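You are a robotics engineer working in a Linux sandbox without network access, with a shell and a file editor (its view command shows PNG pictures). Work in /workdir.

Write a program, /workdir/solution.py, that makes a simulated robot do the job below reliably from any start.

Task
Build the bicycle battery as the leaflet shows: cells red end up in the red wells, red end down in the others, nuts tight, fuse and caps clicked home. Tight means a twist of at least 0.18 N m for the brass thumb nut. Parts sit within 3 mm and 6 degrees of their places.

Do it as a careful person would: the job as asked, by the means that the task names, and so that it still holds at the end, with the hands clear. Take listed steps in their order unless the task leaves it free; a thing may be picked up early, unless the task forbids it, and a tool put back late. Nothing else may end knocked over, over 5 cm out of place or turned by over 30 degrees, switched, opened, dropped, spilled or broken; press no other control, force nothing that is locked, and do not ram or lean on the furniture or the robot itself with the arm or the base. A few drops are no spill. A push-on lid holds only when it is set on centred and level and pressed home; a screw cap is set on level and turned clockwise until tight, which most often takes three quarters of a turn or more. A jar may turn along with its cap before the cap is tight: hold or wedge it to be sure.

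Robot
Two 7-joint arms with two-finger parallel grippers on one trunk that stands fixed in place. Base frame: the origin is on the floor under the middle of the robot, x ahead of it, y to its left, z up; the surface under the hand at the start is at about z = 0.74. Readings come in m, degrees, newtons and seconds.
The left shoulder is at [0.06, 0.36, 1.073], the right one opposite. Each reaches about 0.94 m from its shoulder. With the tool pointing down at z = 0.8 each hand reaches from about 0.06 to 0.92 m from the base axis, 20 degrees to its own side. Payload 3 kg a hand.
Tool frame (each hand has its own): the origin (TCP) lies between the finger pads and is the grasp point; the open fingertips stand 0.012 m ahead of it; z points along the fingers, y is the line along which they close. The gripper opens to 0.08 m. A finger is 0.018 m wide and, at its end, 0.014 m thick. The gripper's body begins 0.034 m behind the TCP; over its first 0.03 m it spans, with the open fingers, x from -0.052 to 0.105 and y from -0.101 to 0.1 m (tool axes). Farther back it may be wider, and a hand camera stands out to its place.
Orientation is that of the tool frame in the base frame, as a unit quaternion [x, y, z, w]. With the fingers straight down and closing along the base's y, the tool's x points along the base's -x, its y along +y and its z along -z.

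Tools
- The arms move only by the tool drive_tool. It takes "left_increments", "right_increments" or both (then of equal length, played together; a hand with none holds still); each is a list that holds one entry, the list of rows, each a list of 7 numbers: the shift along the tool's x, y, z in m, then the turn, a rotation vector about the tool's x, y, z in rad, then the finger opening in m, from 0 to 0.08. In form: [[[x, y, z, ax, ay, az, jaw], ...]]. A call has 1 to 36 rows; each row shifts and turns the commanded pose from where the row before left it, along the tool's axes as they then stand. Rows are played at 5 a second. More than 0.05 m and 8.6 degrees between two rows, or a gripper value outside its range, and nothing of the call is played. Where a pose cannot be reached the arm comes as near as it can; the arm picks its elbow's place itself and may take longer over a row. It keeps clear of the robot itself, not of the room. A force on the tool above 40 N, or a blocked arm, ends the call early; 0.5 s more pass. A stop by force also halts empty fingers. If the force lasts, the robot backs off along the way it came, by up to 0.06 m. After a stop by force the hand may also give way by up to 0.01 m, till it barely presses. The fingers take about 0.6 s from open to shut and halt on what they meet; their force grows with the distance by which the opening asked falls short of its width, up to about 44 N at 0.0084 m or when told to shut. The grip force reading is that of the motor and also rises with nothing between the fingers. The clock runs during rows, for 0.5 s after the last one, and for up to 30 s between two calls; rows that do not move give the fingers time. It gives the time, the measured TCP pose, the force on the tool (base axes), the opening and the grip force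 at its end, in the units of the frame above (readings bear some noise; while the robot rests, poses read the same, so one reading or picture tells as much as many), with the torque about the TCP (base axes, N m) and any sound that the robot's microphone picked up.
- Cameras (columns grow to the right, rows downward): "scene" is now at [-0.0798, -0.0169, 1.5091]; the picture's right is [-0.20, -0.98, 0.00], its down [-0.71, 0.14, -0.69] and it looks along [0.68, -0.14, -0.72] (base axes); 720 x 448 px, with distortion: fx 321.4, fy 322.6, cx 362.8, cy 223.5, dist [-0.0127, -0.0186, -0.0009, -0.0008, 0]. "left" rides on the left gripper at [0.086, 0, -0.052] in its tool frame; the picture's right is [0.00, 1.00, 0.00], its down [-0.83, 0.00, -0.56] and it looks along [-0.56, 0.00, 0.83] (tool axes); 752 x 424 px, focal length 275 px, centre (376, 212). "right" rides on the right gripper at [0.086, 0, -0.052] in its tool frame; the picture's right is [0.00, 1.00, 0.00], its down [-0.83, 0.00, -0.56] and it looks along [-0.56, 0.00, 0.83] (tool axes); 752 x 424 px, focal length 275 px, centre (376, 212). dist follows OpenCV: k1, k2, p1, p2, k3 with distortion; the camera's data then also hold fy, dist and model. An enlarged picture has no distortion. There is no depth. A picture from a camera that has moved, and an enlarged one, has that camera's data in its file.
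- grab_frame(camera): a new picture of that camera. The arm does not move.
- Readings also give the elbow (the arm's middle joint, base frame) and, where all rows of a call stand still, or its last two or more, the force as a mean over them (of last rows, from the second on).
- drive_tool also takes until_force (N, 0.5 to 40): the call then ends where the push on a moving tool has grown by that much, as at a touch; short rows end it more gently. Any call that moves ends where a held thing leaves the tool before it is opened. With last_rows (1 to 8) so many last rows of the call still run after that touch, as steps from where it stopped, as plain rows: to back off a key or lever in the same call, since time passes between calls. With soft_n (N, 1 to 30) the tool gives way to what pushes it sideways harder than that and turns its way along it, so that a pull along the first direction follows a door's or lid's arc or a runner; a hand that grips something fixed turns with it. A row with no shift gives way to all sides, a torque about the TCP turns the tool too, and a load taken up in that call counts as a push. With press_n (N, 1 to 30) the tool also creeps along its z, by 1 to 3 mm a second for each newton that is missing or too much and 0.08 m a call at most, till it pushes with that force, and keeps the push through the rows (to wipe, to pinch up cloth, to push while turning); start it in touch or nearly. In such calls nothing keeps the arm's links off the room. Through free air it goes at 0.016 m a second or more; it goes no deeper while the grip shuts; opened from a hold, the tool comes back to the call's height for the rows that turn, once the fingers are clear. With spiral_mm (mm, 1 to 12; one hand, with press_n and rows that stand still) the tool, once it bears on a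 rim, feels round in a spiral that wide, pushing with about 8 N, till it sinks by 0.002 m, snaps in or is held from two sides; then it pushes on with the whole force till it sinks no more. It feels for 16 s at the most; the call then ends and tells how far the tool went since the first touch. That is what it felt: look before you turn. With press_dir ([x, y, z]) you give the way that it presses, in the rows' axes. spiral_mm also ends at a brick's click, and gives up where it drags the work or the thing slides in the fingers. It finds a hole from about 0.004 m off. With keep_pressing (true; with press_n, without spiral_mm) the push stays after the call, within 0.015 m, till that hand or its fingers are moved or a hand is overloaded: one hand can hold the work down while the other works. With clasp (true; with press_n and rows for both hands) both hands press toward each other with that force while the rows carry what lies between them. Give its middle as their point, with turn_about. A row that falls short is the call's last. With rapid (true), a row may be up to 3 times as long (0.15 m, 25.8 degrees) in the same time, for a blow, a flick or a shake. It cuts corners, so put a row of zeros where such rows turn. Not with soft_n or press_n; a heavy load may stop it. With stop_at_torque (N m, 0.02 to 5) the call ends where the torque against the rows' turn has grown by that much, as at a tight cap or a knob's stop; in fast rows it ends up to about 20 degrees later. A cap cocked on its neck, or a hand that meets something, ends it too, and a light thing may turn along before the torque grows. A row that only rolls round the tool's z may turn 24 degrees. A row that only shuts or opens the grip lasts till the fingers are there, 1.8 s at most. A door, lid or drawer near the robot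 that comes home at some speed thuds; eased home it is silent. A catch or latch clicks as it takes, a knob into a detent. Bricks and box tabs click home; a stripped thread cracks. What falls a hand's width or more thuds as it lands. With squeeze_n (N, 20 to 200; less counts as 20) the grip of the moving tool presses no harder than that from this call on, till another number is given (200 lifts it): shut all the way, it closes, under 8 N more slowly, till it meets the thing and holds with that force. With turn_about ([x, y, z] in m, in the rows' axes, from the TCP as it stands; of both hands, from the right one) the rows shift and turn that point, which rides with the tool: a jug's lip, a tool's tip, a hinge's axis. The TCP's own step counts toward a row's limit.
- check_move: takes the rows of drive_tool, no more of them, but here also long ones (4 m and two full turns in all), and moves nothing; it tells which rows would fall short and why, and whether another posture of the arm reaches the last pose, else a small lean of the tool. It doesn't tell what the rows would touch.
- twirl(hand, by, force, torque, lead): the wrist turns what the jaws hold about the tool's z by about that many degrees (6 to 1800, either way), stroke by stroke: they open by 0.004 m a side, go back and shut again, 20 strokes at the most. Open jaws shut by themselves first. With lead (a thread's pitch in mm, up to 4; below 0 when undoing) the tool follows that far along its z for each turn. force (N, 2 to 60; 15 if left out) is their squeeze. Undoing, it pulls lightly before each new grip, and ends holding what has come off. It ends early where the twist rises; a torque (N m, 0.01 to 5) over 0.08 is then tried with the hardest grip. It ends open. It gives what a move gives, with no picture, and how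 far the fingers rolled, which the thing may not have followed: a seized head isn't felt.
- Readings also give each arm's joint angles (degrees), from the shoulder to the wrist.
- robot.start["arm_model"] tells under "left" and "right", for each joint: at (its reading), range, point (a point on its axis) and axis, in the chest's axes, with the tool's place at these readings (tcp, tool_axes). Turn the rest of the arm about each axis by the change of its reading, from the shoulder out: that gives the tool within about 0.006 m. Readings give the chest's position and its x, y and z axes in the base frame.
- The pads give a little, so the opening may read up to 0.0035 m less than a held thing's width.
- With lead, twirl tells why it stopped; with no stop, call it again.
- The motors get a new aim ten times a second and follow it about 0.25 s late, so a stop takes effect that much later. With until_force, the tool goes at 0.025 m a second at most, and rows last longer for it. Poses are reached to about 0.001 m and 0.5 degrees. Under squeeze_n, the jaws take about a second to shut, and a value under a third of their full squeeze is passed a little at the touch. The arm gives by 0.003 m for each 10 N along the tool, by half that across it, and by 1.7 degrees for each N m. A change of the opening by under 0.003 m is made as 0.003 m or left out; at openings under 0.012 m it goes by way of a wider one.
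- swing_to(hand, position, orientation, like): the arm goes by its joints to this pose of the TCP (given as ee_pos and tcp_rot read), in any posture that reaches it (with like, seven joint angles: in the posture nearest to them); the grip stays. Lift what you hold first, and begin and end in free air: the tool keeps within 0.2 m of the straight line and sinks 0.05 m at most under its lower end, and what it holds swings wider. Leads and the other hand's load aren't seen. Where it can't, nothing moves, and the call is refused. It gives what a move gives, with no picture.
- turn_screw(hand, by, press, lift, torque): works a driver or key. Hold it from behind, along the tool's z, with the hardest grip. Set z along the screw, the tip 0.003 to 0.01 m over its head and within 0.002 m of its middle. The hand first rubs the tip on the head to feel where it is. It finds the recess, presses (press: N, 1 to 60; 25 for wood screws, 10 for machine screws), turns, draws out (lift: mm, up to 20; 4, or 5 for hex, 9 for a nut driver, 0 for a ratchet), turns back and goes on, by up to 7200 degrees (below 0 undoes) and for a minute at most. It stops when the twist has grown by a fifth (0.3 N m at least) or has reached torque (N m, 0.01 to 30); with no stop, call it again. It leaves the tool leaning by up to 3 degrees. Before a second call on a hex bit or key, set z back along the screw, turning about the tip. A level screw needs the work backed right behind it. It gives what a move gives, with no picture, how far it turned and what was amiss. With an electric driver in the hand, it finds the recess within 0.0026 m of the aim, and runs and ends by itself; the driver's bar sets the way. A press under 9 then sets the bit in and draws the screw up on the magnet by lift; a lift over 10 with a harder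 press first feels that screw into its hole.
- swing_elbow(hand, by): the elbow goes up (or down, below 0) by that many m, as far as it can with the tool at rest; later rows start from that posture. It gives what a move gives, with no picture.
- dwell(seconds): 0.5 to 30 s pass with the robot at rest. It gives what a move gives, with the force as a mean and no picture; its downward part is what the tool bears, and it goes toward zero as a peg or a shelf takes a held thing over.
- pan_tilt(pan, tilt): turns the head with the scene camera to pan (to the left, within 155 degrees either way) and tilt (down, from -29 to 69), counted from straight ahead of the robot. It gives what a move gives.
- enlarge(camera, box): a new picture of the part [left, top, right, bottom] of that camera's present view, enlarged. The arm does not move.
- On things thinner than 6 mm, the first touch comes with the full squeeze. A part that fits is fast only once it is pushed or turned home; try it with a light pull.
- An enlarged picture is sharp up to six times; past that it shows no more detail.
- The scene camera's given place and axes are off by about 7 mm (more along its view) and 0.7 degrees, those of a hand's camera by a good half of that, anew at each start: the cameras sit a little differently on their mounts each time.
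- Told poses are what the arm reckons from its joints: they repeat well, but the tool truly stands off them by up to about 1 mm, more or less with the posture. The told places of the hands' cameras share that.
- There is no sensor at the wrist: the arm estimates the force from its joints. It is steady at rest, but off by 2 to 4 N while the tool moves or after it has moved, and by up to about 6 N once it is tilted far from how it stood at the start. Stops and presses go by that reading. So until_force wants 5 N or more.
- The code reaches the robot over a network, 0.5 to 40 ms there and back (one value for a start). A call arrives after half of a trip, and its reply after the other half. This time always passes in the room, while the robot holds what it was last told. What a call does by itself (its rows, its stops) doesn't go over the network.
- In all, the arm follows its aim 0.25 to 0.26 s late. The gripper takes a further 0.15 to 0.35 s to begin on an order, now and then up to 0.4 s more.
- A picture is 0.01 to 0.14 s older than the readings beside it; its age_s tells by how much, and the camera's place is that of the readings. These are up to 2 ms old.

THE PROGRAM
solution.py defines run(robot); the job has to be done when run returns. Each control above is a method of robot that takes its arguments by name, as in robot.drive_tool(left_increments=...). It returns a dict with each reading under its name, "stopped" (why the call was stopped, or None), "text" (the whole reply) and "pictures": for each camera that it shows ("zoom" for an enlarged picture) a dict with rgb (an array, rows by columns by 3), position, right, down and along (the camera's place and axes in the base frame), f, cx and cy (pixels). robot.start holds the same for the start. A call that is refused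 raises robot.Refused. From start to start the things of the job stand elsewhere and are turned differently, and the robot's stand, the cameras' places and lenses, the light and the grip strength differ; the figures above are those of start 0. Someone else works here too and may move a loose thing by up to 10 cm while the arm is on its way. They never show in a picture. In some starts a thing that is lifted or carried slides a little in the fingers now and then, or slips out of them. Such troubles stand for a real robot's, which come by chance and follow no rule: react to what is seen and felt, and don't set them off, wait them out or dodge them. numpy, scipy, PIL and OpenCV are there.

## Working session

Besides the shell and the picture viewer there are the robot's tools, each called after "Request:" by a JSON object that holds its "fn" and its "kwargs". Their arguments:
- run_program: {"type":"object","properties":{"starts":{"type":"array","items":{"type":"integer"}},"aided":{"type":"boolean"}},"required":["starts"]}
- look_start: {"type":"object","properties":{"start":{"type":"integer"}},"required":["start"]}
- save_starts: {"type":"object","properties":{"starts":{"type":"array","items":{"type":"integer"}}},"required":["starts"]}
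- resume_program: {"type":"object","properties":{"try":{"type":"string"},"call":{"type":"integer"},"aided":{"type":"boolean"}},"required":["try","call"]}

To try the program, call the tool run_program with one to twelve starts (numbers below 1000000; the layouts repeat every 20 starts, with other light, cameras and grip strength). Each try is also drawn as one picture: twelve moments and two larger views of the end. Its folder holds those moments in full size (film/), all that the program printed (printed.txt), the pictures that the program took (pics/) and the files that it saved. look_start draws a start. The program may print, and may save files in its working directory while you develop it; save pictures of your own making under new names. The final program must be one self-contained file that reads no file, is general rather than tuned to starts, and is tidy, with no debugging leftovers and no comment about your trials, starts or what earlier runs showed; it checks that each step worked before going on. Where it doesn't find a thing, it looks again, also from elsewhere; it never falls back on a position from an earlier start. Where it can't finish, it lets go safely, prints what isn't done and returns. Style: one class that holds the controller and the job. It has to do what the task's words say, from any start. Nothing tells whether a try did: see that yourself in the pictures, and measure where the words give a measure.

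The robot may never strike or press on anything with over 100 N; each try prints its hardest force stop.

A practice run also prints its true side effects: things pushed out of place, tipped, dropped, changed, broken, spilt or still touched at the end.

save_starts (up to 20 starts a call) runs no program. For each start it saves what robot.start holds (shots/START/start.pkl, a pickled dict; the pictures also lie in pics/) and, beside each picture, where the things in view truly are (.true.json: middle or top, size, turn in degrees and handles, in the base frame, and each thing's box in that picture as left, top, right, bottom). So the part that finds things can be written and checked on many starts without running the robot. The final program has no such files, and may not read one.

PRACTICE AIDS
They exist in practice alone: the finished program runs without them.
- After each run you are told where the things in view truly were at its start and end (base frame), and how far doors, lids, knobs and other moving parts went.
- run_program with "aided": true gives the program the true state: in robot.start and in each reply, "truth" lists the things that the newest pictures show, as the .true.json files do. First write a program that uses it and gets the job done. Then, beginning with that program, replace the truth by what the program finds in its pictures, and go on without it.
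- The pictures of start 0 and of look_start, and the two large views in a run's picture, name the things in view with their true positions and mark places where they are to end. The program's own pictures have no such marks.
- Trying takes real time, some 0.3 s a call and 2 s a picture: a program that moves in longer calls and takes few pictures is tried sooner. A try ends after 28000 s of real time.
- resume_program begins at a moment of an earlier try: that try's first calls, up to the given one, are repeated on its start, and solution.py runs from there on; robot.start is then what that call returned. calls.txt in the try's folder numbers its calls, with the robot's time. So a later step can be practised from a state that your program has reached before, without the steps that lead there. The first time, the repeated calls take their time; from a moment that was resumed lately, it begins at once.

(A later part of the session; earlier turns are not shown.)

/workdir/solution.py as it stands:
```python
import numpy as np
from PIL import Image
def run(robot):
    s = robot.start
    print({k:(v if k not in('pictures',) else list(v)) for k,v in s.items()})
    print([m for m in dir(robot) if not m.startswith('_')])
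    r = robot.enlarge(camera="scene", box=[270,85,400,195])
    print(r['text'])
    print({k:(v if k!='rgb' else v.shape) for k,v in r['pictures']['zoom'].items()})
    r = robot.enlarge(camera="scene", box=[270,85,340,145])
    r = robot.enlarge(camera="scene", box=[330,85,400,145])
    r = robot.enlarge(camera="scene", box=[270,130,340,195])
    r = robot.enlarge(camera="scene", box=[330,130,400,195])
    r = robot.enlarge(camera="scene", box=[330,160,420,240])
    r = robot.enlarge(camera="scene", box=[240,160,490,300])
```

View /workdir/v/a.png

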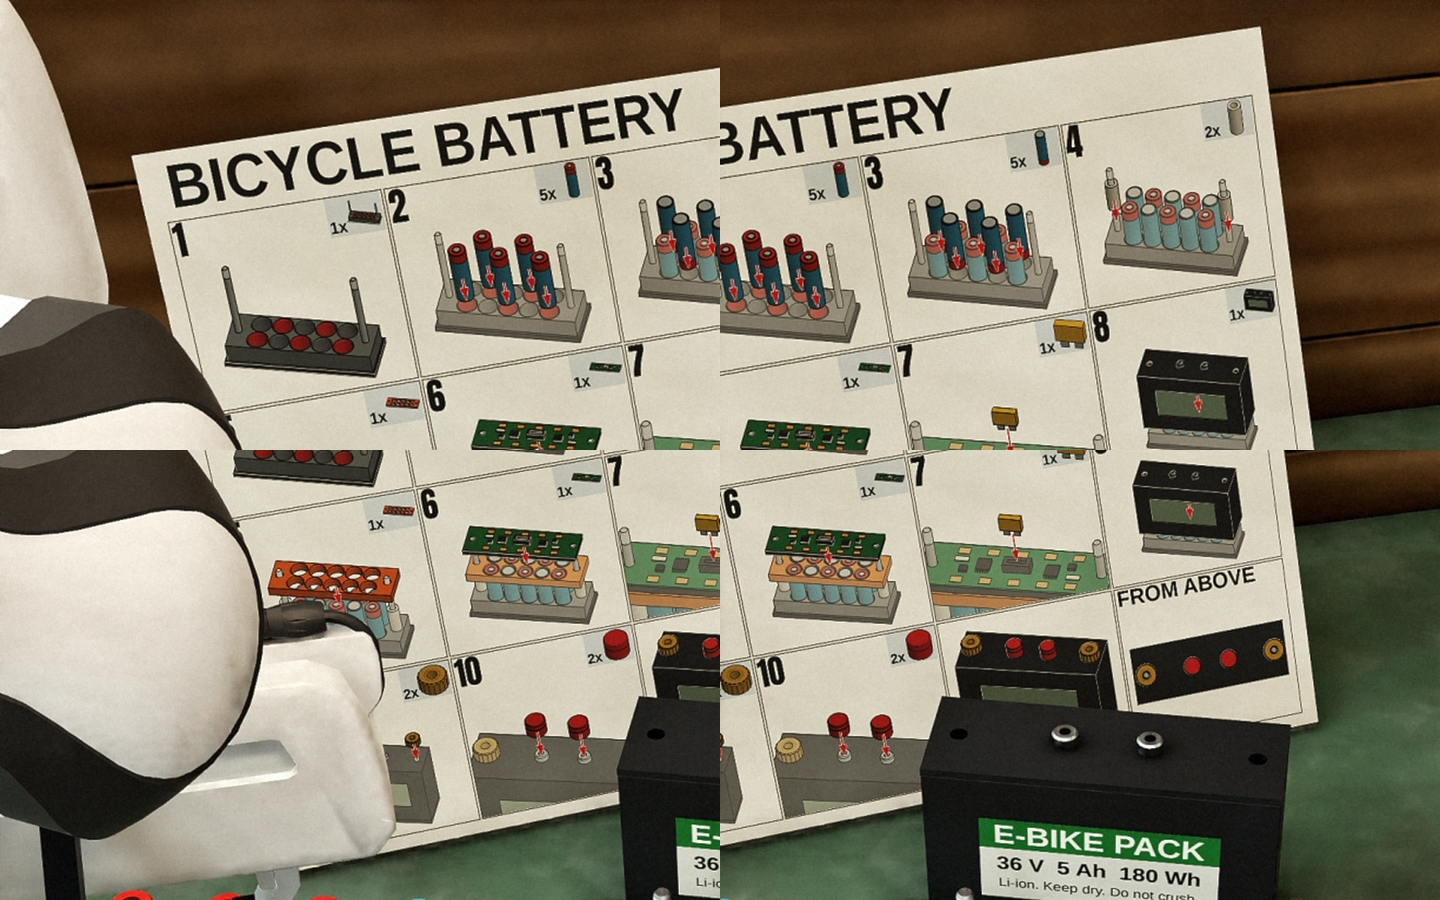

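View /workdir/v/s0.png

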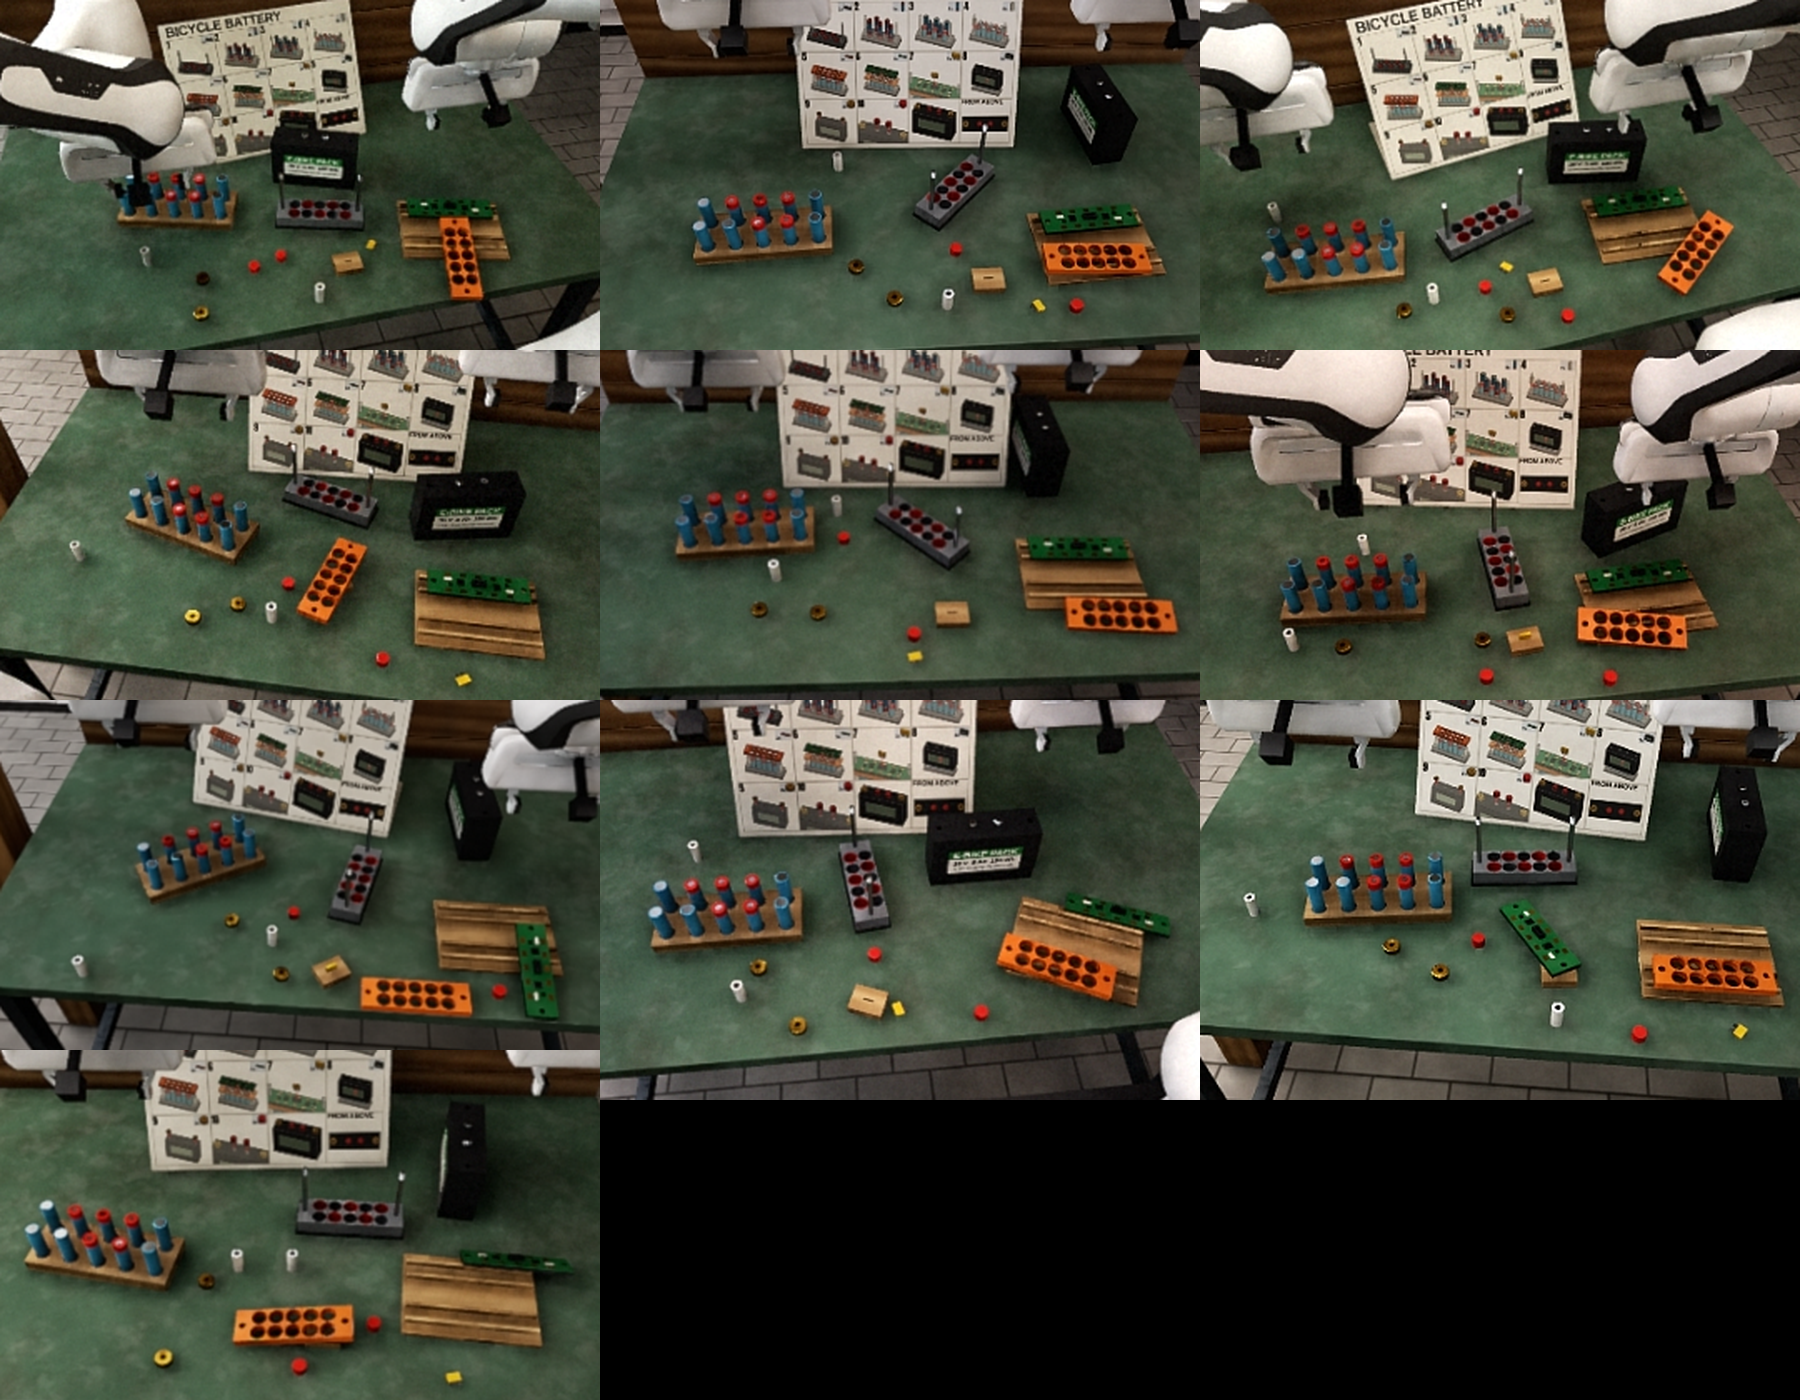

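View /workdir/v/s1.png

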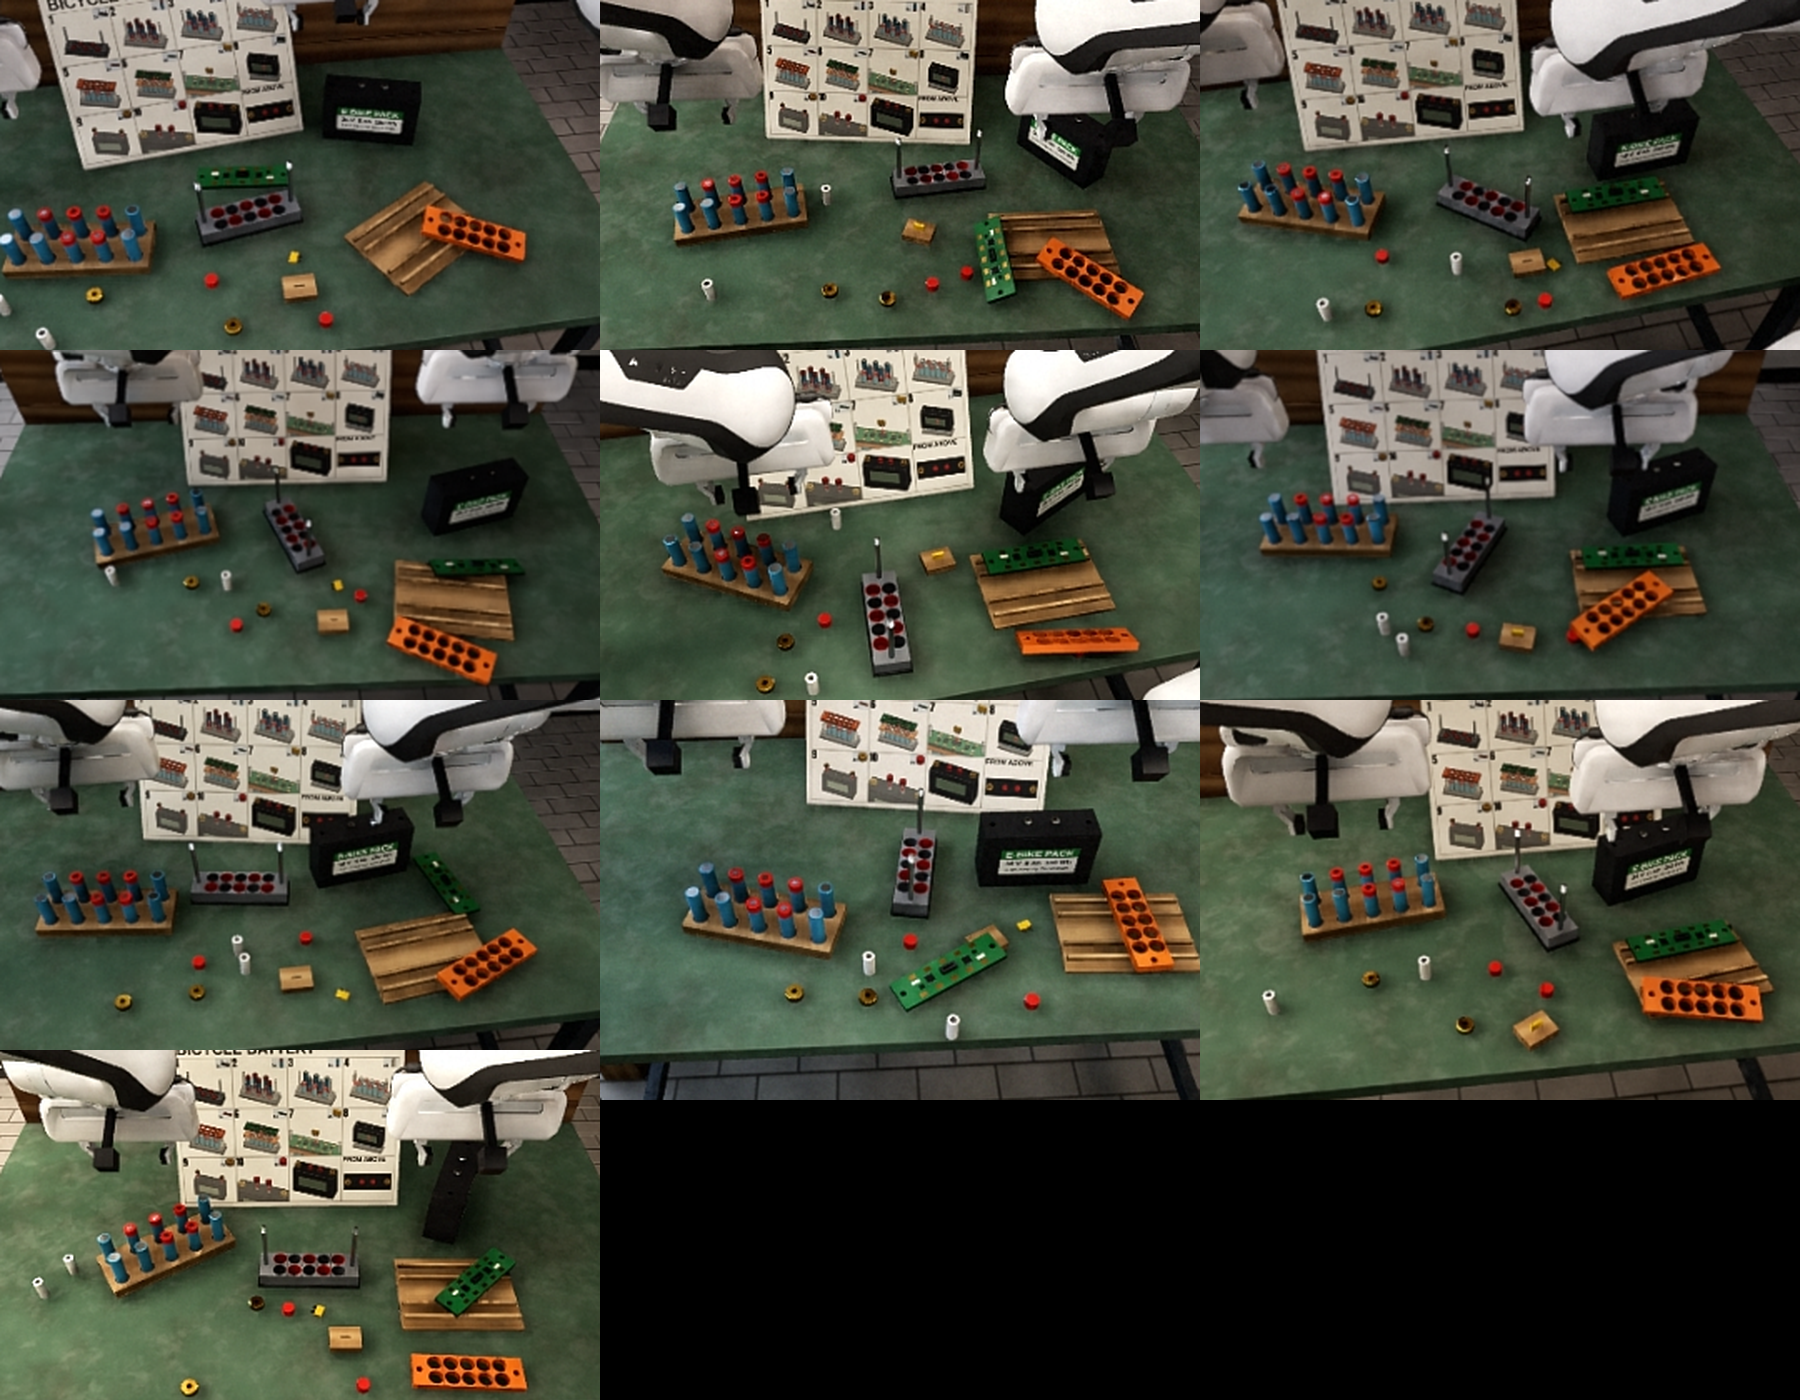

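```bash
cd /workdir; cat > v/lst.py <<'EOF'
import json,pickle,os,numpy as np
for s in range(20):
    st=pickle.load(open(f'shots/{s}/start.pkl','rb'))
    print('---',s,'L',st['left_ee_pos'],'R',st['right_ee_pos'],'chest',st['chest position'],st['chest axes'][0],st['head pan, tilt'], st['pictures']['scene']['position'], st['pictures']['left']['f'])
    T={}
    for c in ('scene','left','right'):
        p=f'shots/{s}/pics/000_{c}.true.json'
        if os.path.exists(p):
            for t in json.load(open(p))['things']:
                T[(t['name'],tuple(t['centre']))]=t
    cells=[t for t in T.values() if t['name']=='lithium cell']
    if cells: print('   cells',len(cells),np.mean([t['centre'] for t in cells],0).round(3),cells[0]['yaw'])
    for t in T.values():
        if t['name']!='lithium cell': print('  ',t['name'][:12],t['centre'],t['yaw'],t['tilt'],t['foot_top_z'])
EOF
python3 v/lst.py
```

```text
--- 0 L [0.5146, 0.086, 1.0002] R [0.5532, -0.4071, 1.0154] chest [-0.0001, -0.0002, 1.073] [1.0, 0.0004, 0.0] [-11.3, 46.4] [-0.0798 -0.0169  1.5091] 275.0
   cells 10 [0.721 0.078 0.78 ] -105.0
   battery base [0.638, -0.197, 0.801] -105.0 0 [0.74, 0.862]
   cell holder [0.473, -0.425, 0.759] -13.0 9 [0.74, 0.779]
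   contact boar [0.593, -0.453, 0.765] -104.0 0 [0.757, 0.773]
   battery cove [0.766, -0.216, 0.797] 70.0 0 [0.74, 0.854]
   spacer tube [0.599, 0.143, 0.758] -121.0 0 [0.74, 0.776]
   spacer tube [0.449, -0.153, 0.758] -1.0 0 [0.74, 0.776]
--- 1 L [0.5534, 0.1507, 1.0964] R [0.5542, -0.3542, 1.0911] chest [0.0, 0.0002, 1.073] [1.0, 0.0004, 0.0] [-3.1, 50.4] [-0.0823 -0.0044  1.5033] 275.0
   cells 10 [0.523 0.199 0.78 ] -87.0
   battery base [0.604, -0.139, 0.801] 137.0 0 [0.74, 0.862]
   cell holder [0.434, -0.351, 0.763] 87.0 0 [0.757, 0.769]
   contact boar [0.52, -0.362, 0.765] -87.0 0 [0.757, 0.773]
   battery cove [0.762, -0.435, 0.797] 8.0 0 [0.74, 0.854]
   spacer tube [0.688, 0.078, 0.758] -155.0 0 [0.74, 0.776]
   spacer tube [0.371, -0.1, 0.758] 148.0 0 [0.74, 0.776]
--- 2 L [0.5559, 0.1496, 1.0015] R [0.44, -0.3748, 1.0395] chest [-0.0, 0.0, 1.0729] [1.0, 0.0004, 0.0] [-15.2, 49.1] [-0.0838 -0.0218  1.5051] 275.0
   cells 10 [0.54  0.112 0.78 ] -98.0
   battery base [0.551, -0.151, 0.801] -72.0 0 [0.74, 0.862]
   cell holder [0.398, -0.489, 0.758] -55.0 9 [0.74, 0.777]
   contact boar [0.531, -0.439, 0.765] -95.0 0 [0.757, 0.773]
   battery cove [0.647, -0.39, 0.797] -102.0 0 [0.74, 0.854]
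   spacer tube [0.679, 0.217, 0.758] -134.0 0 [0.74, 0.776]
   spacer tube [0.429, -0.036, 0.758] 83.0 0 [0.74, 0.776]
--- 3 L [0.5071, 0.2399, 1.0678] R [0.5648, -0.1919, 1.0837] chest [0.0001, 0.0001, 1.0729] [1.0, 0.0004, 0.0] [7.8, 50.6] [-0.0831  0.0111  1.503 ] 275.0
   cells 10 [0.592 0.31  0.78 ] -107.0
   battery base [0.684, 0.066, 0.801] -107.0 0 [0.74, 0.862]
   cell holder [0.494, 0.04, 0.761] -18.0 0 [0.755, 0.767]
   contact boar [0.511, -0.2, 0.765] -90.0 0 [0.757, 0.773]
   battery cove [0.663, -0.176, 0.797] 101.0 0 [0.74, 0.854]
   spacer tube [0.414, 0.131, 0.758] 0.0 0 [0.74, 0.776]
   spacer tube [0.494, 0.489, 0.758] 111.0 0 [0.74, 0.776]
--- 4 L [0.6574, 0.2187, 1.0028] R [0.5964, -0.235, 1.0716] chest [-0.0001, 0.0001, 1.0729] [1.0, 0.0004, 0.0] [-2.6, 49.5] [-0.0813 -0.0039  1.5046] 275.0
   cells 10 [0.643 0.22  0.78 ] -86.0
   battery base [0.637, -0.082, 0.801] -135.0 0 [0.74, 0.862]
   cell holder [0.449, -0.385, 0.751] -94.0 10 [0.74, 0.762]
   contact boar [0.584, -0.346, 0.765] -92.0 0 [0.757, 0.773]
   battery cove [0.823, -0.313, 0.797] 4.0 0 [0.74, 0.854]
   spacer tube [0.699, 0.067, 0.758] 92.0 0 [0.74, 0.776]
   spacer tube [0.549, 0.163, 0.758] -39.0 0 [0.74, 0.776]
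--- 5 L [0.478, 0.0804, 1.074] R [0.5446, -0.3289, 0.9885] chest [0.0001, 0.0001, 1.0731] [1.0, 0.0004, 0.0] [-6.7, 46.0] [-0.0784 -0.0101  1.5097] 275.0
--- 6 L [0.5964, 0.2555, 1.0777] R [0.5765, -0.2876, 1.0137] chest [0.0001, 0.0001, 1.0729] [1.0, 0.0, 0.0] [4.3, 48.8] [-0.0808  0.0062  1.5056] 275.0
   cells 10 [0.692 0.258 0.78 ] -59.0
   battery base [0.662, -0.037, 0.801] -14.0 0 [0.74, 0.862]
   cell holder [0.428, -0.134, 0.746] -90.0 0 [0.74, 0.752]
   contact boar [0.486, -0.329, 0.762] 180.0 10 [0.74, 0.784]
   battery cove [0.842, -0.258, 0.797] -176.0 0 [0.74, 0.854]
   spacer tube [0.437, 0.406, 0.758] -101.0 0 [0.74, 0.776]
   spacer tube [0.524, 0.103, 0.758] 85.0 0 [0.74, 0.776]
--- 7 L [0.5204, 0.148, 1.08] R [0.5783, -0.3259, 0.9892] chest [0.0001, -0.0001, 1.073] [1.0, 0.0, 0.0] [-5.8, 53.7] [-0.086  -0.0079  1.4988] 275.0
   cells 10 [0.487 0.208 0.78 ] -90.0
   battery base [0.536, -0.008, 0.801] -173.0 0 [0.74, 0.862]
   cell holder [0.346, -0.287, 0.763] 63.0 0 [0.757, 0.769]
   contact boar [0.44, -0.416, 0.754] 66.0 14 [0.74, 0.767]
   battery cove [0.565, -0.208, 0.797] -89.0 0 [0.74, 0.854]
   spacer tube [0.349, 0.183, 0.758] -27.0 0 [0.74, 0.776]
   spacer tube [0.633, 0.276, 0.758] 62.0 0 [0.74, 0.776]
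--- 8 L [0.5563, 0.27, 1.0793] R [0.6285, -0.2136, 1.0684] chest [0.0, 0.0001, 1.0731] [1.0, 0.0, 0.0] [4.3, 47.1] [-0.0791  0.0064  1.5081] 275.0
   cells 10 [0.652 0.259 0.78 ] -82.0
   battery base [0.739, 0.034, 0.801] -84.0 0 [0.74, 0.862]
   cell holder [0.529, -0.25, 0.763] -90.0 0 [0.757, 0.769]
   contact boar [0.591, 0.003, 0.758] -148.0 6 [0.74, 0.775]
   battery cove [0.84, -0.32, 0.797] -4.0 0 [0.74, 0.854]
   spacer tube [0.613, 0.454, 0.758] 97.0 0 [0.74, 0.776]
   spacer tube [0.445, -0.029, 0.758] 87.0 0 [0.74, 0.776]
--- 9 L [0.5598, 0.2518, 1.055] R [0.5987, -0.3353, 1.0411] chest [-0.0001, 0.0003, 1.0728] [1.0, 0.0, 0.0] [0.8, 50.9] [-8.2700e-02  1.2000e-03  1.5025e+00] 275.0
   cells 10 [0.555 0.322 0.78 ] -100.0
   battery base [0.634, -0.063, 0.801] 87.0 0 [0.74, 0.862]
   cell holder [0.42, 0.023, 0.758] 88.0 8 [0.74, 0.777]
   contact boar [0.549, -0.319, 0.758] 84.0 27 [0.74, 0.776]
   battery cove [0.738, -0.253, 0.797] -8.0 0 [0.74, 0.854]
   spacer tube [0.54, 0.028, 0.758] -81.0 0 [0.74, 0.776]
   spacer tube [0.538, 0.113, 0.758] -135.0 0 [0.74, 0.776]
--- 10 L [0.5391, 0.328, 1.0359] R [0.6619, -0.1515, 1.053] chest [0.0002, -0.0, 1.073] [1.0, 0.0004, 0.0] [-8.2, 50.6] [-0.0832 -0.0117  1.5029] 275.0
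   cells 10 [0.533 0.271 0.78 ] -95.0
   battery base [0.56, -0.004, 0.801] 100.0 0 [0.74, 0.862]
   cell holder [0.465, -0.367, 0.762] -112.0 11 [0.74, 0.783]
   contact boar [0.666, -0.001, 0.748] -96.0 0 [0.74, 0.756]
   battery cove [0.759, -0.254, 0.797] -105.0 0 [0.74, 0.854]
   spacer tube [0.436, 0.379, 0.758] 128.0 0 [0.74, 0.776]
   spacer tube [0.368, 0.304, 0.758] -18.0 0 [0.74, 0.776]
--- 11 L [0.5708, 0.2412, 1.0374] R [0.4838, -0.2586, 1.064] chest [0.0001, -0.0001, 1.0732] [1.0, 0.0004, 0.0] [-3.2, 46.7] [-0.0786 -0.0049  1.5087] 275.0
   cells 10 [0.663 0.246 0.78 ] -81.0
   battery base [0.734, -0.115, 0.801] 96.0 0 [0.74, 0.862]
   cell holder [0.485, -0.338, 0.759] -131.0 10 [0.74, 0.777]
   contact boar [0.537, -0.19, 0.758] 180.0 28 [0.74, 0.777]
   battery cove [0.794, -0.365, 0.797] 36.0 0 [0.74, 0.854]
   spacer tube [0.697, 0.094, 0.758] 15.0 0 [0.74, 0.776]
   spacer tube [0.491, 0.272, 0.758] 139.0 0 [0.74, 0.776]
--- 12 L [0.5321, 0.2065, 1.0721] R [0.4471, -0.2651, 1.0317] chest [-0.0001, -0.0001, 1.073] [1.0, 0.0004, 0.0] [-12.6, 49.1] [-0.0828 -0.0181  1.5051] 275.0
   cells 10 [0.651 0.163 0.78 ] -112.0
   battery base [0.586, -0.131, 0.801] 49.0 0 [0.74, 0.862]
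   cell holder [0.402, -0.378, 0.746] 96.0 0 [0.74, 0.752]
   contact boar [0.561, -0.35, 0.765] -90.0 0 [0.757, 0.773]
   battery cove [0.653, -0.425, 0.797] -86.0 0 [0.74, 0.854]
   spacer tube [0.476, -0.06, 0.758] 99.0 0 [0.74, 0.776]
   spacer tube [0.433, 0.144, 0.758] -49.0 0 [0.74, 0.776]
--- 13 L [0.6216, 0.2219, 1.0179] R [0.5492, -0.2828, 1.0558] chest [-0.0001, 0.0001, 1.073] [1.0, 0.0004, 0.0] [-2.6, 51.2] [-0.0831 -0.0038  1.5021] 275.0
--- 14 L [0.4814, 0.0599, 1.0097] R [0.4489, -0.3201, 0.9942] chest [-0.0001, 0.0, 1.0731] [1.0, 0.0004, 0.0] [-10.9, 49.6] [-0.0828 -0.0157  1.5044] 275.0
   cells 10 [0.588 0.134 0.78 ] -120.0
   battery base [0.436, -0.086, 0.801] 178.0 0 [0.74, 0.862]
   cell holder [0.343, -0.358, 0.759] -99.0 33 [0.74, 0.779]
   contact boar [0.511, -0.35, 0.765] -90.0 0 [0.757, 0.773]
   battery cove [0.647, -0.419, 0.797] -60.0 0 [0.74, 0.854]
   spacer tube [0.663, -0.038, 0.758] -64.0 0 [0.74, 0.776]
   spacer tube [0.346, 0.033, 0.758] -126.0 0 [0.74, 0.776]
--- 15 L [0.5924, 0.3592, 1.019] R [0.5571, -0.1403, 1.0257] chest [0.0, 0.0, 1.0731] [1.0, 0.0004, 0.0] [-2.1, 47.1] [-0.0788 -0.0032  1.5082] 275.0
--- 16 L [0.587, 0.1911, 1.0266] R [0.4998, -0.2339, 1.0366] chest [0.0002, 0.0002, 1.0728] [1.0, 0.0004, 0.0] [-7.3, 48.0] [-0.0804 -0.0107  1.5069] 275.0
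   cells 10 [0.642 0.238 0.78 ] -95.0
   battery base [0.668, 0.007, 0.801] -98.0 0 [0.74, 0.862]
   cell holder [0.444, -0.377, 0.763] 116.0 0 [0.757, 0.769]
   contact boar [0.643, -0.368, 0.752] 12.0 3 [0.74, 0.765]
   battery cove [0.706, -0.216, 0.797] 99.0 0 [0.74, 0.854]
   spacer tube [0.531, 0.018, 0.758] 161.0 0 [0.74, 0.776]
   spacer tube [0.493, 0.009, 0.758] -147.0 0 [0.74, 0.776]
--- 17 L [0.5098, 0.1741, 1.0835] R [0.4736, -0.262, 1.0897] chest [-0.0001, 0.0, 1.0729] [1.0, 0.0, 0.0] [-3.6, 49.5] [-0.0814 -0.0052  1.5046] 275.0
--- 18 L [0.518, 0.0984, 1.083] R [0.4994, -0.2492, 1.0594] chest [-0.0001, 0.0, 1.073] [1.0, 0.0004, 0.0] [-7.2, 45.5] [-0.0781 -0.0109  1.5105] 275.0
   cells 10 [0.732 0.115 0.78 ] -82.0
   battery base [0.698, -0.156, 0.801] -160.0 0 [0.74, 0.862]
   cell holder [0.475, -0.361, 0.759] 81.0 15 [0.74, 0.779]
   contact boar [0.59, -0.366, 0.765] -82.0 0 [0.757, 0.773]
   battery cove [0.751, -0.353, 0.797] 107.0 0 [0.74, 0.854]
   spacer tube [0.54, 0.253, 0.758] -162.0 0 [0.74, 0.776]
   spacer tube [0.581, 0.033, 0.758] -29.0 0 [0.74, 0.776]
--- 19 L [0.5596, 0.2399, 0.9973] R [0.484, -0.2052, 1.057] chest [-0.0001, -0.0001, 1.073] [1.0, 0.0, 0.0] [0.0, 49.7] [-0.0815  0.      1.5042] 275.0
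   cells 10 [0.598 0.24  0.78 ] -58.0
   battery base [0.549, -0.014, 0.801] 89.0 0 [0.74, 0.862]
   cell holder [0.349, -0.255, 0.746] 87.0 0 [0.74, 0.752]
   contact boar [0.518, -0.299, 0.765] -48.0 0 [0.757, 0.773]
   battery cove [0.712, -0.288, 0.797] 157.0 0 [0.74, 0.854]
   spacer tube [0.508, 0.439, 0.758] -94.0 0 [0.74, 0.776]
   spacer tube [0.56, 0.401, 0.758] -80.0 0 [0.74, 0.776]
```

```bash
cd /workdir; mkdir -p dev; cat > dev/lib0.py <<'EOF'
import math, pickle, time
import numpy as np, cv2
from scipy.spatial.transform import Rotation as Rot, Slerp
np.set_printoptions(precision=4, suppress=True, linewidth=160)
def down(yaw=0, pitch=0):
    return (Rot.from_euler('z',yaw,degrees=True)*Rot.from_quat([0,1,0,0])*Rot.from_euler('y',pitch,degrees=True)).as_matrix()
class B:
    def __init__(s, robot):
        s.robot=robot; s.r=robot.start; s.jaw={'left':.08,'right':.08}; s.log=[]
    def pose(s,h):
        return np.array(s.r[h+'_ee_pos']), Rot.from_quat(s.r[h+'_tcp_rot']).as_matrix()
    def rows(s,h,p1,R1,jaw=None,step=.04,turn=8):
        p0,R0=s.pose(h); p1=np.array(p1,float)
        if R1 is None: R1=R0
        if jaw is not None: s.jaw[h]=jaw
        rv=Rot.from_matrix(R0.T@R1).as_rotvec()
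        n=max(1,math.ceil(np.linalg.norm(p1-p0)/step),math.ceil(np.degrees(np.linalg.norm(rv))/turn))
        out=[];R=R0
        for i in range(n):
            out.append([*map(float,R.T@(p1-p0)/n),*map(float,rv/n),s.jaw[h]]); R=R@Rot.from_rotvec(rv/n).as_matrix()
        return out
    def drive(s,h,rows,**k):
        t=time.time()
        for i in range(0,len(rows),36):
            r=s.robot.drive_tool(**{h+'_increments':[rows[i:i+36]]},**k); s.r={**s.r,**r}
            if r['stopped']: print('STOP',r['stopped']); break
        s.last=r
        return r
    def go(s,h,p,R=None,jaw=None,step=.04,turn=8,**k):
        return s.drive(h,s.rows(h,p,R,jaw,step,turn),**k)
    def view(s,h,target,dist,yaw=0,pitch=0,jaw=None):
        R=down(yaw,pitch); c=np.array(target)-dist*(R@np.array([-.56,0,.83]))
        p=c-R@np.array([.086,0,-.052]); r=s.go(h,p,R,jaw); 
        print('view',h,p,'err',(s.pose(h)[0]-p)*1000, np.degrees(Rot.from_matrix(R.T@s.pose(h)[1]).as_rotvec()), list(r.get('pictures',{})))
    def zoom(s,h,target,half,tag):
        p,R=s.pose(h); c=p+R@np.array([.086,0,-.052]); v=R.T@(np.array(target)-c)
        z=v@[-.56,0,.83]; u=376+275*v[1]/z; w=212+275*(v@[-.83,0,-.56])/z; a=275*half/z; b=a*424/752
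        box=[int(max(0,u-a)),int(max(0,w-b)),int(min(752,u+a)),int(min(424,w+b))]
        r=s.robot.enlarge(camera=h,box=box); pic=r['pictures']['zoom']
        print(tag,box,pic['rgb'].shape,pic['f'])
        s.log.append(dict(tag=tag,hand=h,pic=pic,p=p,R=R,q=s.r[h+'_joint angles']))
        return pic
    def save(s):
        pickle.dump(s.log,open('log.pkl','wb'))
EOF
cat > dev/e1.py <<'EOF'
def run(robot):
    b=B(robot)
    t0=time.time()
    b.go('left',[.45,.3,1.05]); print(b.last['text']); print(list(b.last))
    base=[.638,-.197,.77]
    for yaw,pitch in [(-15,0),(-15,30),(-60,0),(30,0),(75,0),(-105,0),(-15,-20)]:
        b.view('right',base,.27,yaw,pitch)
        b.zoom('right',[.638,-.197,.79],.14,'base')
    b.go('right',[.5,-.3,1.0],down())
    for tag,t,half,d in [('fuse',[.565,-.31,.745],.03,.17),('block',[.51,-.235,.75],.05,.17),('board',[.593,-.453,.765],.1,.2),('holder',[.473,-.425,.765],.15,.2),('spacer',[.449,-.153,.76],.05,.19),('cap',[.57,-.06,.745],.05,.2),('cover',[.766,-.216,.854],.11,.2)]:
        for yaw,pitch in [(-15,0),(-15,30),(60,0)]:
            b.view('right',t,d,yaw,pitch); b.zoom('right',t,half,tag)
        b.go('right',b.pose('right')[0]+[0,0,.05])
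    b.go('right',[.5,-.4,1.0],down())
    for tag,t,half,d in [('nut',[.53,.06,.745],.05,.18),('cells',[.72,.078,.8],.16,.22)]:
        for yaw,pitch in [(-15,0),(-15,30),(-70,0)]:
            b.view('left',t,d,yaw,pitch); b.zoom('left',t,half,tag)
        b.go('left',b.pose('left')[0]+[0,0,.1])
    b.save(); print('real',time.time()-t0)
EOF
cat dev/lib0.py dev/e1.py > solution.py
```

```text
(no output)
```

Request:
{"fn": "run_program", "kwargs": {"starts": [0]}}

```text
start 0: the program ran to its end; ended at 56 s after 80 calls; force stops 0; side effects: none; picture: runs/003_start0/film.png
truly, at the start (base frame, m): battery base middle [0.638, -0.197, 0.801], turned -105.0 degrees; lithium cell middle [0.685, 0.04, 0.78], turned -105.0 degrees; lithium cell middle [0.721, 0.173, 0.78], turned -105.0 degrees; lithium cell middle [0.746, 0.071, 0.78], turned -105.0 degrees; lithium cell middle [0.709, 0.129, 0.78], turned -105.0 degrees; lithium cell middle [0.734, 0.027, 0.78], turned -105.0 degrees; lithium cell middle [0.769, 0.16, 0.78], turned -105.0 degrees; lithium cell middle [0.697, 0.084, 0.78], turned -105.0 degrees; lithium cell middle [0.722, -0.017, 0.78], turned -105.0 degrees; lithium cell middle [0.757, 0.116, 0.78], turned -105.0 degrees; lithium cell middle [0.673, -0.004, 0.78], turned -105.0 degrees; cell holder middle [0.473, -0.425, 0.759], turned -13.0 degrees; contact board middle [0.593, -0.453, 0.765], turned -104.0 degrees; battery cover middle [0.766, -0.216, 0.797], turned 70.0 degrees; spacer tube middle [0.599, 0.143, 0.758], turned -121.0 degrees; spacer tube middle [0.449, -0.153, 0.758], turned -1.0 degrees
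truly, at the end (base frame, m): battery base middle [0.638, -0.197, 0.801], turned -105.0 degrees; lithium cell middle [0.685, 0.04, 0.78], turned -105.0 degrees; lithium cell middle [0.721, 0.173, 0.78], turned -105.0 degrees; lithium cell middle [0.746, 0.071, 0.78], turned -105.0 degrees; lithium cell middle [0.709, 0.129, 0.78], turned -105.0 degrees; lithium cell middle [0.734, 0.027, 0.78], turned -105.0 degrees; lithium cell middle [0.769, 0.16, 0.78], turned -105.0 degrees; lithium cell middle [0.697, 0.084, 0.78], turned -105.0 degrees; lithium cell middle [0.722, -0.017, 0.78], turned -105.0 degrees; lithium cell middle [0.757, 0.116, 0.78], turned -105.0 degrees; lithium cell middle [0.673, -0.004, 0.78], turned -105.0 degrees; cell holder middle [0.473, -0.425, 0.759], turned -13.0 degrees; contact board middle [0.593, -0.453, 0.765], turned -104.0 degrees; battery cover middle [0.766, -0.216, 0.797], turned 70.0 degrees; spacer tube middle [0.599, 0.143, 0.758], turned -121.0 degrees; spacer tube middle [0.449, -0.153, 0.758], turned -1.0 degrees
.7
view right [ 0.5063 -0.4339  0.8767] err [120.1917 287.1249 142.9731] [-18.8597 -30.5357  71.3371] []
holder [179, 225, 360, 327] (424, 752, 3) 1142.7
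view right [ 0.46   -0.4475  0.879 ] err [166.5    300.7167 140.7   ] [  3.8557  -4.5244 147.7157] []
holder [179, 225, 360, 327] (424, 752, 3) 1142.7
view right [ 0.4293 -0.1477  0.8657] err [196.6049  -1.5799 177.    ] [ 0.5343 -4.4022 72.7771] []
spacer [164, 71, 253, 121] (424, 752, 3) 2324.0
view right [ 0.483  -0.1621  0.8617] err [143.0158  12.8061 180.9611] [-18.5707 -30.2037  71.3996] []
spacer [164, 71, 253, 121] (424, 752, 3) 2324.0
view right [ 0.4388 -0.1707  0.8657] err [187.1     21.3669 177.    ] [  3.8917  -3.9712 147.7276] []
spacer [164, 71, 253, 121] (424, 752, 3) 2324.0
view right [ 0.5449 -0.0533  0.859 ] err [ 81.9141 -97.5293 206.4   ] [ 0.5349 -4.4066 73.2633] []
cap [265, 0, 361, 23] (424, 752, 3) 2154.5
view right [ 0.6033 -0.0689  0.8567] err [ 23.4917 -81.8751 208.6731] [-18.6975 -30.1502  71.8748] []
cap [265, 0, 361, 23] (424, 752, 3) 2154.5
view right [ 0.557  -0.0825  0.859 ] err [ 69.8    -68.2833 206.4   ] [  3.9001  -3.9797 148.2136] []
cap [265, 0, 361, 23] (424, 752, 3) 2154.5
view right [ 0.7409 -0.2093  0.968 ] err [-113.6859   56.6707  120.5   ] [ 0.5354 -4.4109 73.7495] []
cover [392, 115, 580, 221] (424, 752, 3) 1100.2
view right [ 0.7993 -0.2249  0.9657] err [-172.3083   72.0249  121.9731] [-18.4202 -29.6459  72.5225] []
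cover [394, 115, 583, 222] (424, 752, 3) 1089.9
view right [ 0.753  -0.2385  0.968 ] err [-125.9      85.6167  119.7   ] [  3.9998  -3.2203 148.7945] []
cover [394, 115, 583, 222] (424, 752, 3) 1089.9
view left [0.5157 0.0638 0.8424] err [ 0.4957  1.1695 -0.2   ] [-0.0986  0.1285 -0.1816] []
nut [297, 169, 450, 255] (424, 752, 3) 1351.8
view left [0.5647 0.0507 0.8368] err [-0.6601 -0.7128  0.4491] [-0.1316 -0.1942  0.303 ] []
nut [301, 169, 453, 255] (424, 752, 3) 1356.0
view left [0.5249 0.0739 0.8424] err [ 0.5619 -0.4075 -0.6   ] [ 0.1314  0.1877 -0.1098] []
nut [299, 169, 452, 255] (424, 752, 3) 1351.8
view left [0.6841 0.0876 0.9306] err [-0.5676  0.1719 -0.6   ] [ 0.      0.     -0.1816] []
cells [176, 100, 575, 325] (424, 752, 3) 518.3
view left [0.752  0.0694 0.9317] err [-22.2565   5.7627   0.3971] [ -0.0791 -10.2503   0.023 ] []
cells [173, 97, 578, 326] (424, 752, 3) 509.2
view left [0.7073 0.113  0.9306] err [-0.0769  0.3434 -0.1   ] [-0.0563  0.3192  0.2094] []
cells [176, 101, 575, 325] (424, 752, 3) 518.4
real 54.755008697509766
```

```bash
cd /workdir; ls runs/003_start0; head -c 4500 runs/003_start0/printed.txt; head -20 runs/003_start0/calls.txt | cut -c1-200
```

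```text
calls.txt
film
film.png
log.pkl
pics
printed.txt
solution.py
time_s: 1.8
left_ee_pos: [0.4499, 0.3002, 1.0505]
left_tcp_rot: [0.0, 1.0, -0.002, 0.0]
left_contact_force: [0.0, -0.5, 0.8]
left_ft_torque: [0.18, 0.08, -0.03]
left_gripper_width: 0.0799
left_gripper_force: 0.0
left_joint angles: [15.3, -25.8, -6.3, 148.0, -3.0, 57.6, 11.2]
left_elbow: [0.0011, 0.385, 1.393]
right_ee_pos: [0.5533, -0.4072, 1.0153]
right_tcp_rot: [0.0, 1.0, 0.0, 0.0]
right_contact_force: [0.2, 0.3, 0.5]
right_ft_torque: [-0.05, 0.02, 0.03]
right_gripper_width: 0.0799
right_gripper_force: 0.2
right_joint angles: [-6.7, -5.0, 1.2, 133.2, 0.2, 51.8, -5.6]
right_elbow: [0.115, -0.3649, 1.3952]
left joints allow a turn about the tool's z of: [270.0, -160.0]
chest position: [0.0, -0.0004, 1.073]
chest axes: [[1.0, 0.0001, -0.0001], [-0.0001, 1.0, 0.0001], [0.0001, -0.0001, 1.0]]
head pan, tilt: [-11.3, 46.4]
['stopped', 'text', 'time_s', 'left_ee_pos', 'left_tcp_rot', 'left_contact_force', 'left_ft_torque', 'left_gripper_width', 'left_gripper_force', 'left_joint angles', 'left_elbow', 'right_ee_pos', 'right_tcp_rot', 'right_contact_force', 'right_ft_torque', 'right_gripper_width', 'right_gripper_force', 'right_joint angles', 'right_elbow', "left joints allow a turn about the tool's z of", 'chest position', 'chest axes', 'head pan, tilt', 'pictures']
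view right [ 0.575  -0.1801  0.9421] err [-0.9216  0.025  -0.6   ] [ 0.257   0.1972 -0.0681] []
base [225, 140, 528, 311] (424, 752, 3) 682.0
view right [ 0.6666 -0.2047  0.9516] err [0.6229 0.3572 0.657 ] [-0.4485 -0.3659 -0.3853] []
base [220, 125, 527, 298] (424, 752, 3) 673.7
view right [ 0.6054 -0.1405  0.9421] err [-0.5    -0.7649  0.5   ] [-0.0153 -0.2557  0.5129] []
base [225, 137, 528, 308] (424, 752, 3) 682.0
view right [ 0.5815 -0.2296  0.9421] err [1.2649 0.     0.1   ] [-0.2293  0.413  -0.4901] []
base [223, 138, 527, 309] (424, 752, 3) 680.4
view right [ 0.6211 -0.26    0.9421] err [-0.725   0.3784 -0.1   ] [-0.1818 -0.1395 -0.0463] []
base [222, 138, 526, 309] (424, 752, 3) 680.4
view right [ 0.6549 -0.134   0.9421] err [ 0.925   0.0216 -0.1   ] [-0.3425 -0.1184 -0.0463] []
base [222, 138, 525, 309] (424, 752, 3) 682.0
view right [ 0.522  -0.1659  0.9094] err [104.8363  24.1082  25.6786] [12.5198 12.2553 70.5816] []
base [216, 118, 537, 298] (424, 752, 3) 644.3
view right [ 0.5561 -0.3076  0.8341] err [ 70.3865 166.2189 100.9   ] [ 0.1785 -5.2112 71.5468] []
fuse [286, 244, 335, 271] (424, 752, 3) 4221.1
view right [ 0.6003 -0.3195  0.8268] err [ 26.164  178.0683 108.1371] [-18.6089 -31.1541  70.1492] []
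fuse [286, 244, 335, 271] (424, 752, 3) 4221.1
view right [ 0.5604 -0.318   0.8341] err [ 66.1    176.5674 100.8   ] [  4.1433  -5.033  146.4787] []
fuse [286, 244, 335, 271] (424, 752, 3) 4221.1
view right [ 0.5011 -0.2326  0.8391] err [125.9865  90.0189 120.4   ] [ 0.0571 -5.196  71.9545] []
block [211, 172, 301, 223] (424, 752, 3) 2286.6
view right [ 0.5453 -0.2445  0.8318] err [ 81.464  100.0683 125.7371] [-18.8344 -31.0914  70.515 ] []
block [210, 172, 301, 223] (424, 752, 3) 2272.9
view right [ 0.5054 -0.243   0.8391] err [121.3     98.6674 118.4   ] [  4.0152  -5.1152 146.8867] []
block [210, 172, 301, 223] (424, 752, 3) 2272.9
view right [ 0.5679 -0.4463  0.879 ] err [ 58.9141 300.6707 115.2   ] [ 0.2427 -4.73   72.2862] []
board [281, 265, 401, 332] (424, 752, 3) 1723.6
view right [ 0.6263 -0.4619  0.8767] err [  0.4917 316.4249 117.4731] [-18.7326 -30.5883  70.862 ] []
board [281, 265, 401, 333] (424, 752, 3) 1715.0
view right [ 0.58   -0.4755  0.879 ] err [ 46.8    330.0167 115.2   ] [  3.8474  -4.5147 147.2299] []
board [281, 265, 401, 333] (424, 752, 3) 1715.0
view right [ 0.4479 -0.4183  0.879 ] err [178.6141 271.4707 140.7   ] [ 0.243  -4.7348 72.7723] []
holder [179, 225, 360, 327] (424, 752, 3) 1142.7
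view right [ 0.5063 -0.4339  0.8767] err [120.1917 287.1249 142.9731] [-18.8597 -30.5357  71.3371] []
holder [179, 225, 360, 327] (424, 752, 3) 1142.7
view right [ 0.46   -0.4475  0.879 ] err [166.5    300.7167 140.7   ] [  3.8557  -4.5244 147.7157] []
holder [179, 225, 360, 327] (424, 752, 3) 1142.7
view right [ 0.4293 -0.1477  0.8657] err [196.6049  -1.5799 177.    ] [ 0.5343 -4.4022 72.7771] []
spacer [164, 71, 253, 121] (424, 752, 3) 2324.0
view right [ 0.483  -0.1621  0.8617] err [143.0158  12.8061 180.9611] [-18.5707 -30.2037  71.3996] []
spacer [164, 71, 253, 121] (424, 752, 3) 2324.0
view right [ 0.4388 -0.1707  0.8657] err [187.1     21.3669 177.    ] [  3.8917  -3.9712 147.7276] []
spacer [164, 71, 253, 121] (424, 752, 3) 1 1.8 s drive_tool
2 3.5 s drive_tool
3 3.5 s enlarge
4 5.0 s drive_tool
5 5.0 s enlarge
6 7.0 s drive_tool
7 7.0 s enlarge
8 9.9 s drive_tool
9 9.9 s enlarge
10 11.6 s drive_tool
11 11.7 s enlarge
12 16.8 s drive_tool
13 16.8 s enlarge
14 18.2 s drive_tool
15 18.2 s enlarge
16 19.0 s drive_tool
17 19.7 s drive_tool
18 19.7 s enlarge
19 20.4 s drive_tool
20 20.4 s enlarge
```

```bash
cd /workdir; cat > dev/mont.py <<'EOF'
import sys,numpy as np,cv2,pickle
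def mont(ims,path,cols=2,scale=1.0,labels=None):
    ims=[cv2.resize(i,None,fx=scale,fy=scale,interpolation=cv2.INTER_AREA if scale<1 else cv2.INTER_CUBIC) if scale!=1 else i for i in ims]
    h=max(i.shape[0] for i in ims); w=max(i.shape[1] for i in ims)
    rows=(len(ims)+cols-1)//cols
    W=np.zeros((rows*h,cols*w,3),np.uint8)
    for k,i in enumerate(ims):
        if i.ndim==2: i=np.dstack([i]*3)
        y,x=(k//cols)*h,(k%cols)*w
        W[y:y+i.shape[0],x:x+i.shape[1]]=i
        if labels: cv2.putText(W,str(labels[k]),(x+4,y+16),0,.55,(255,255,0),1,cv2.LINE_AA)
    cv2.imwrite(path,W[...,::-1])
EOF
python3 -c "
import sys; sys.path.insert(0,'dev')
from mont import *
L=pickle.load(open('runs/003_start0/log.pkl','rb'))
for l in L[:9]: print(l['q'])
mont([L[i]['pic']['rgb'] for i in (0,1,2,4,-6,-5,-3,-2)],'v/a.png')
"
```

```text
[6.6, 9.8, 12.8, 126.9, -3.4, 43.9, 36.6]
[1.4, 38.3, 12.1, 79.4, 6.2, 89.4, 25.9]
[16.9, 15.7, 5.1, 118.0, -2.1, 46.4, 83.8]
[2.6, 8.8, 11.5, 128.1, -2.4, 43.7, -14.8]
[-3.4, 13.5, 13.8, 121.8, -4.2, 45.4, -62.0]
[-31.1, 41.2, 60.9, 104.0, -41.8, 60.4, -209.0]
[-43.5, 89.8, 98.6, 108.7, -91.3, 100.2, -208.7]
[-43.5, 89.7, 98.5, 108.6, -91.2, 100.2, -208.7]
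[-43.5, 89.7, 98.5, 108.6, -91.2, 100.2, -208.7]
```

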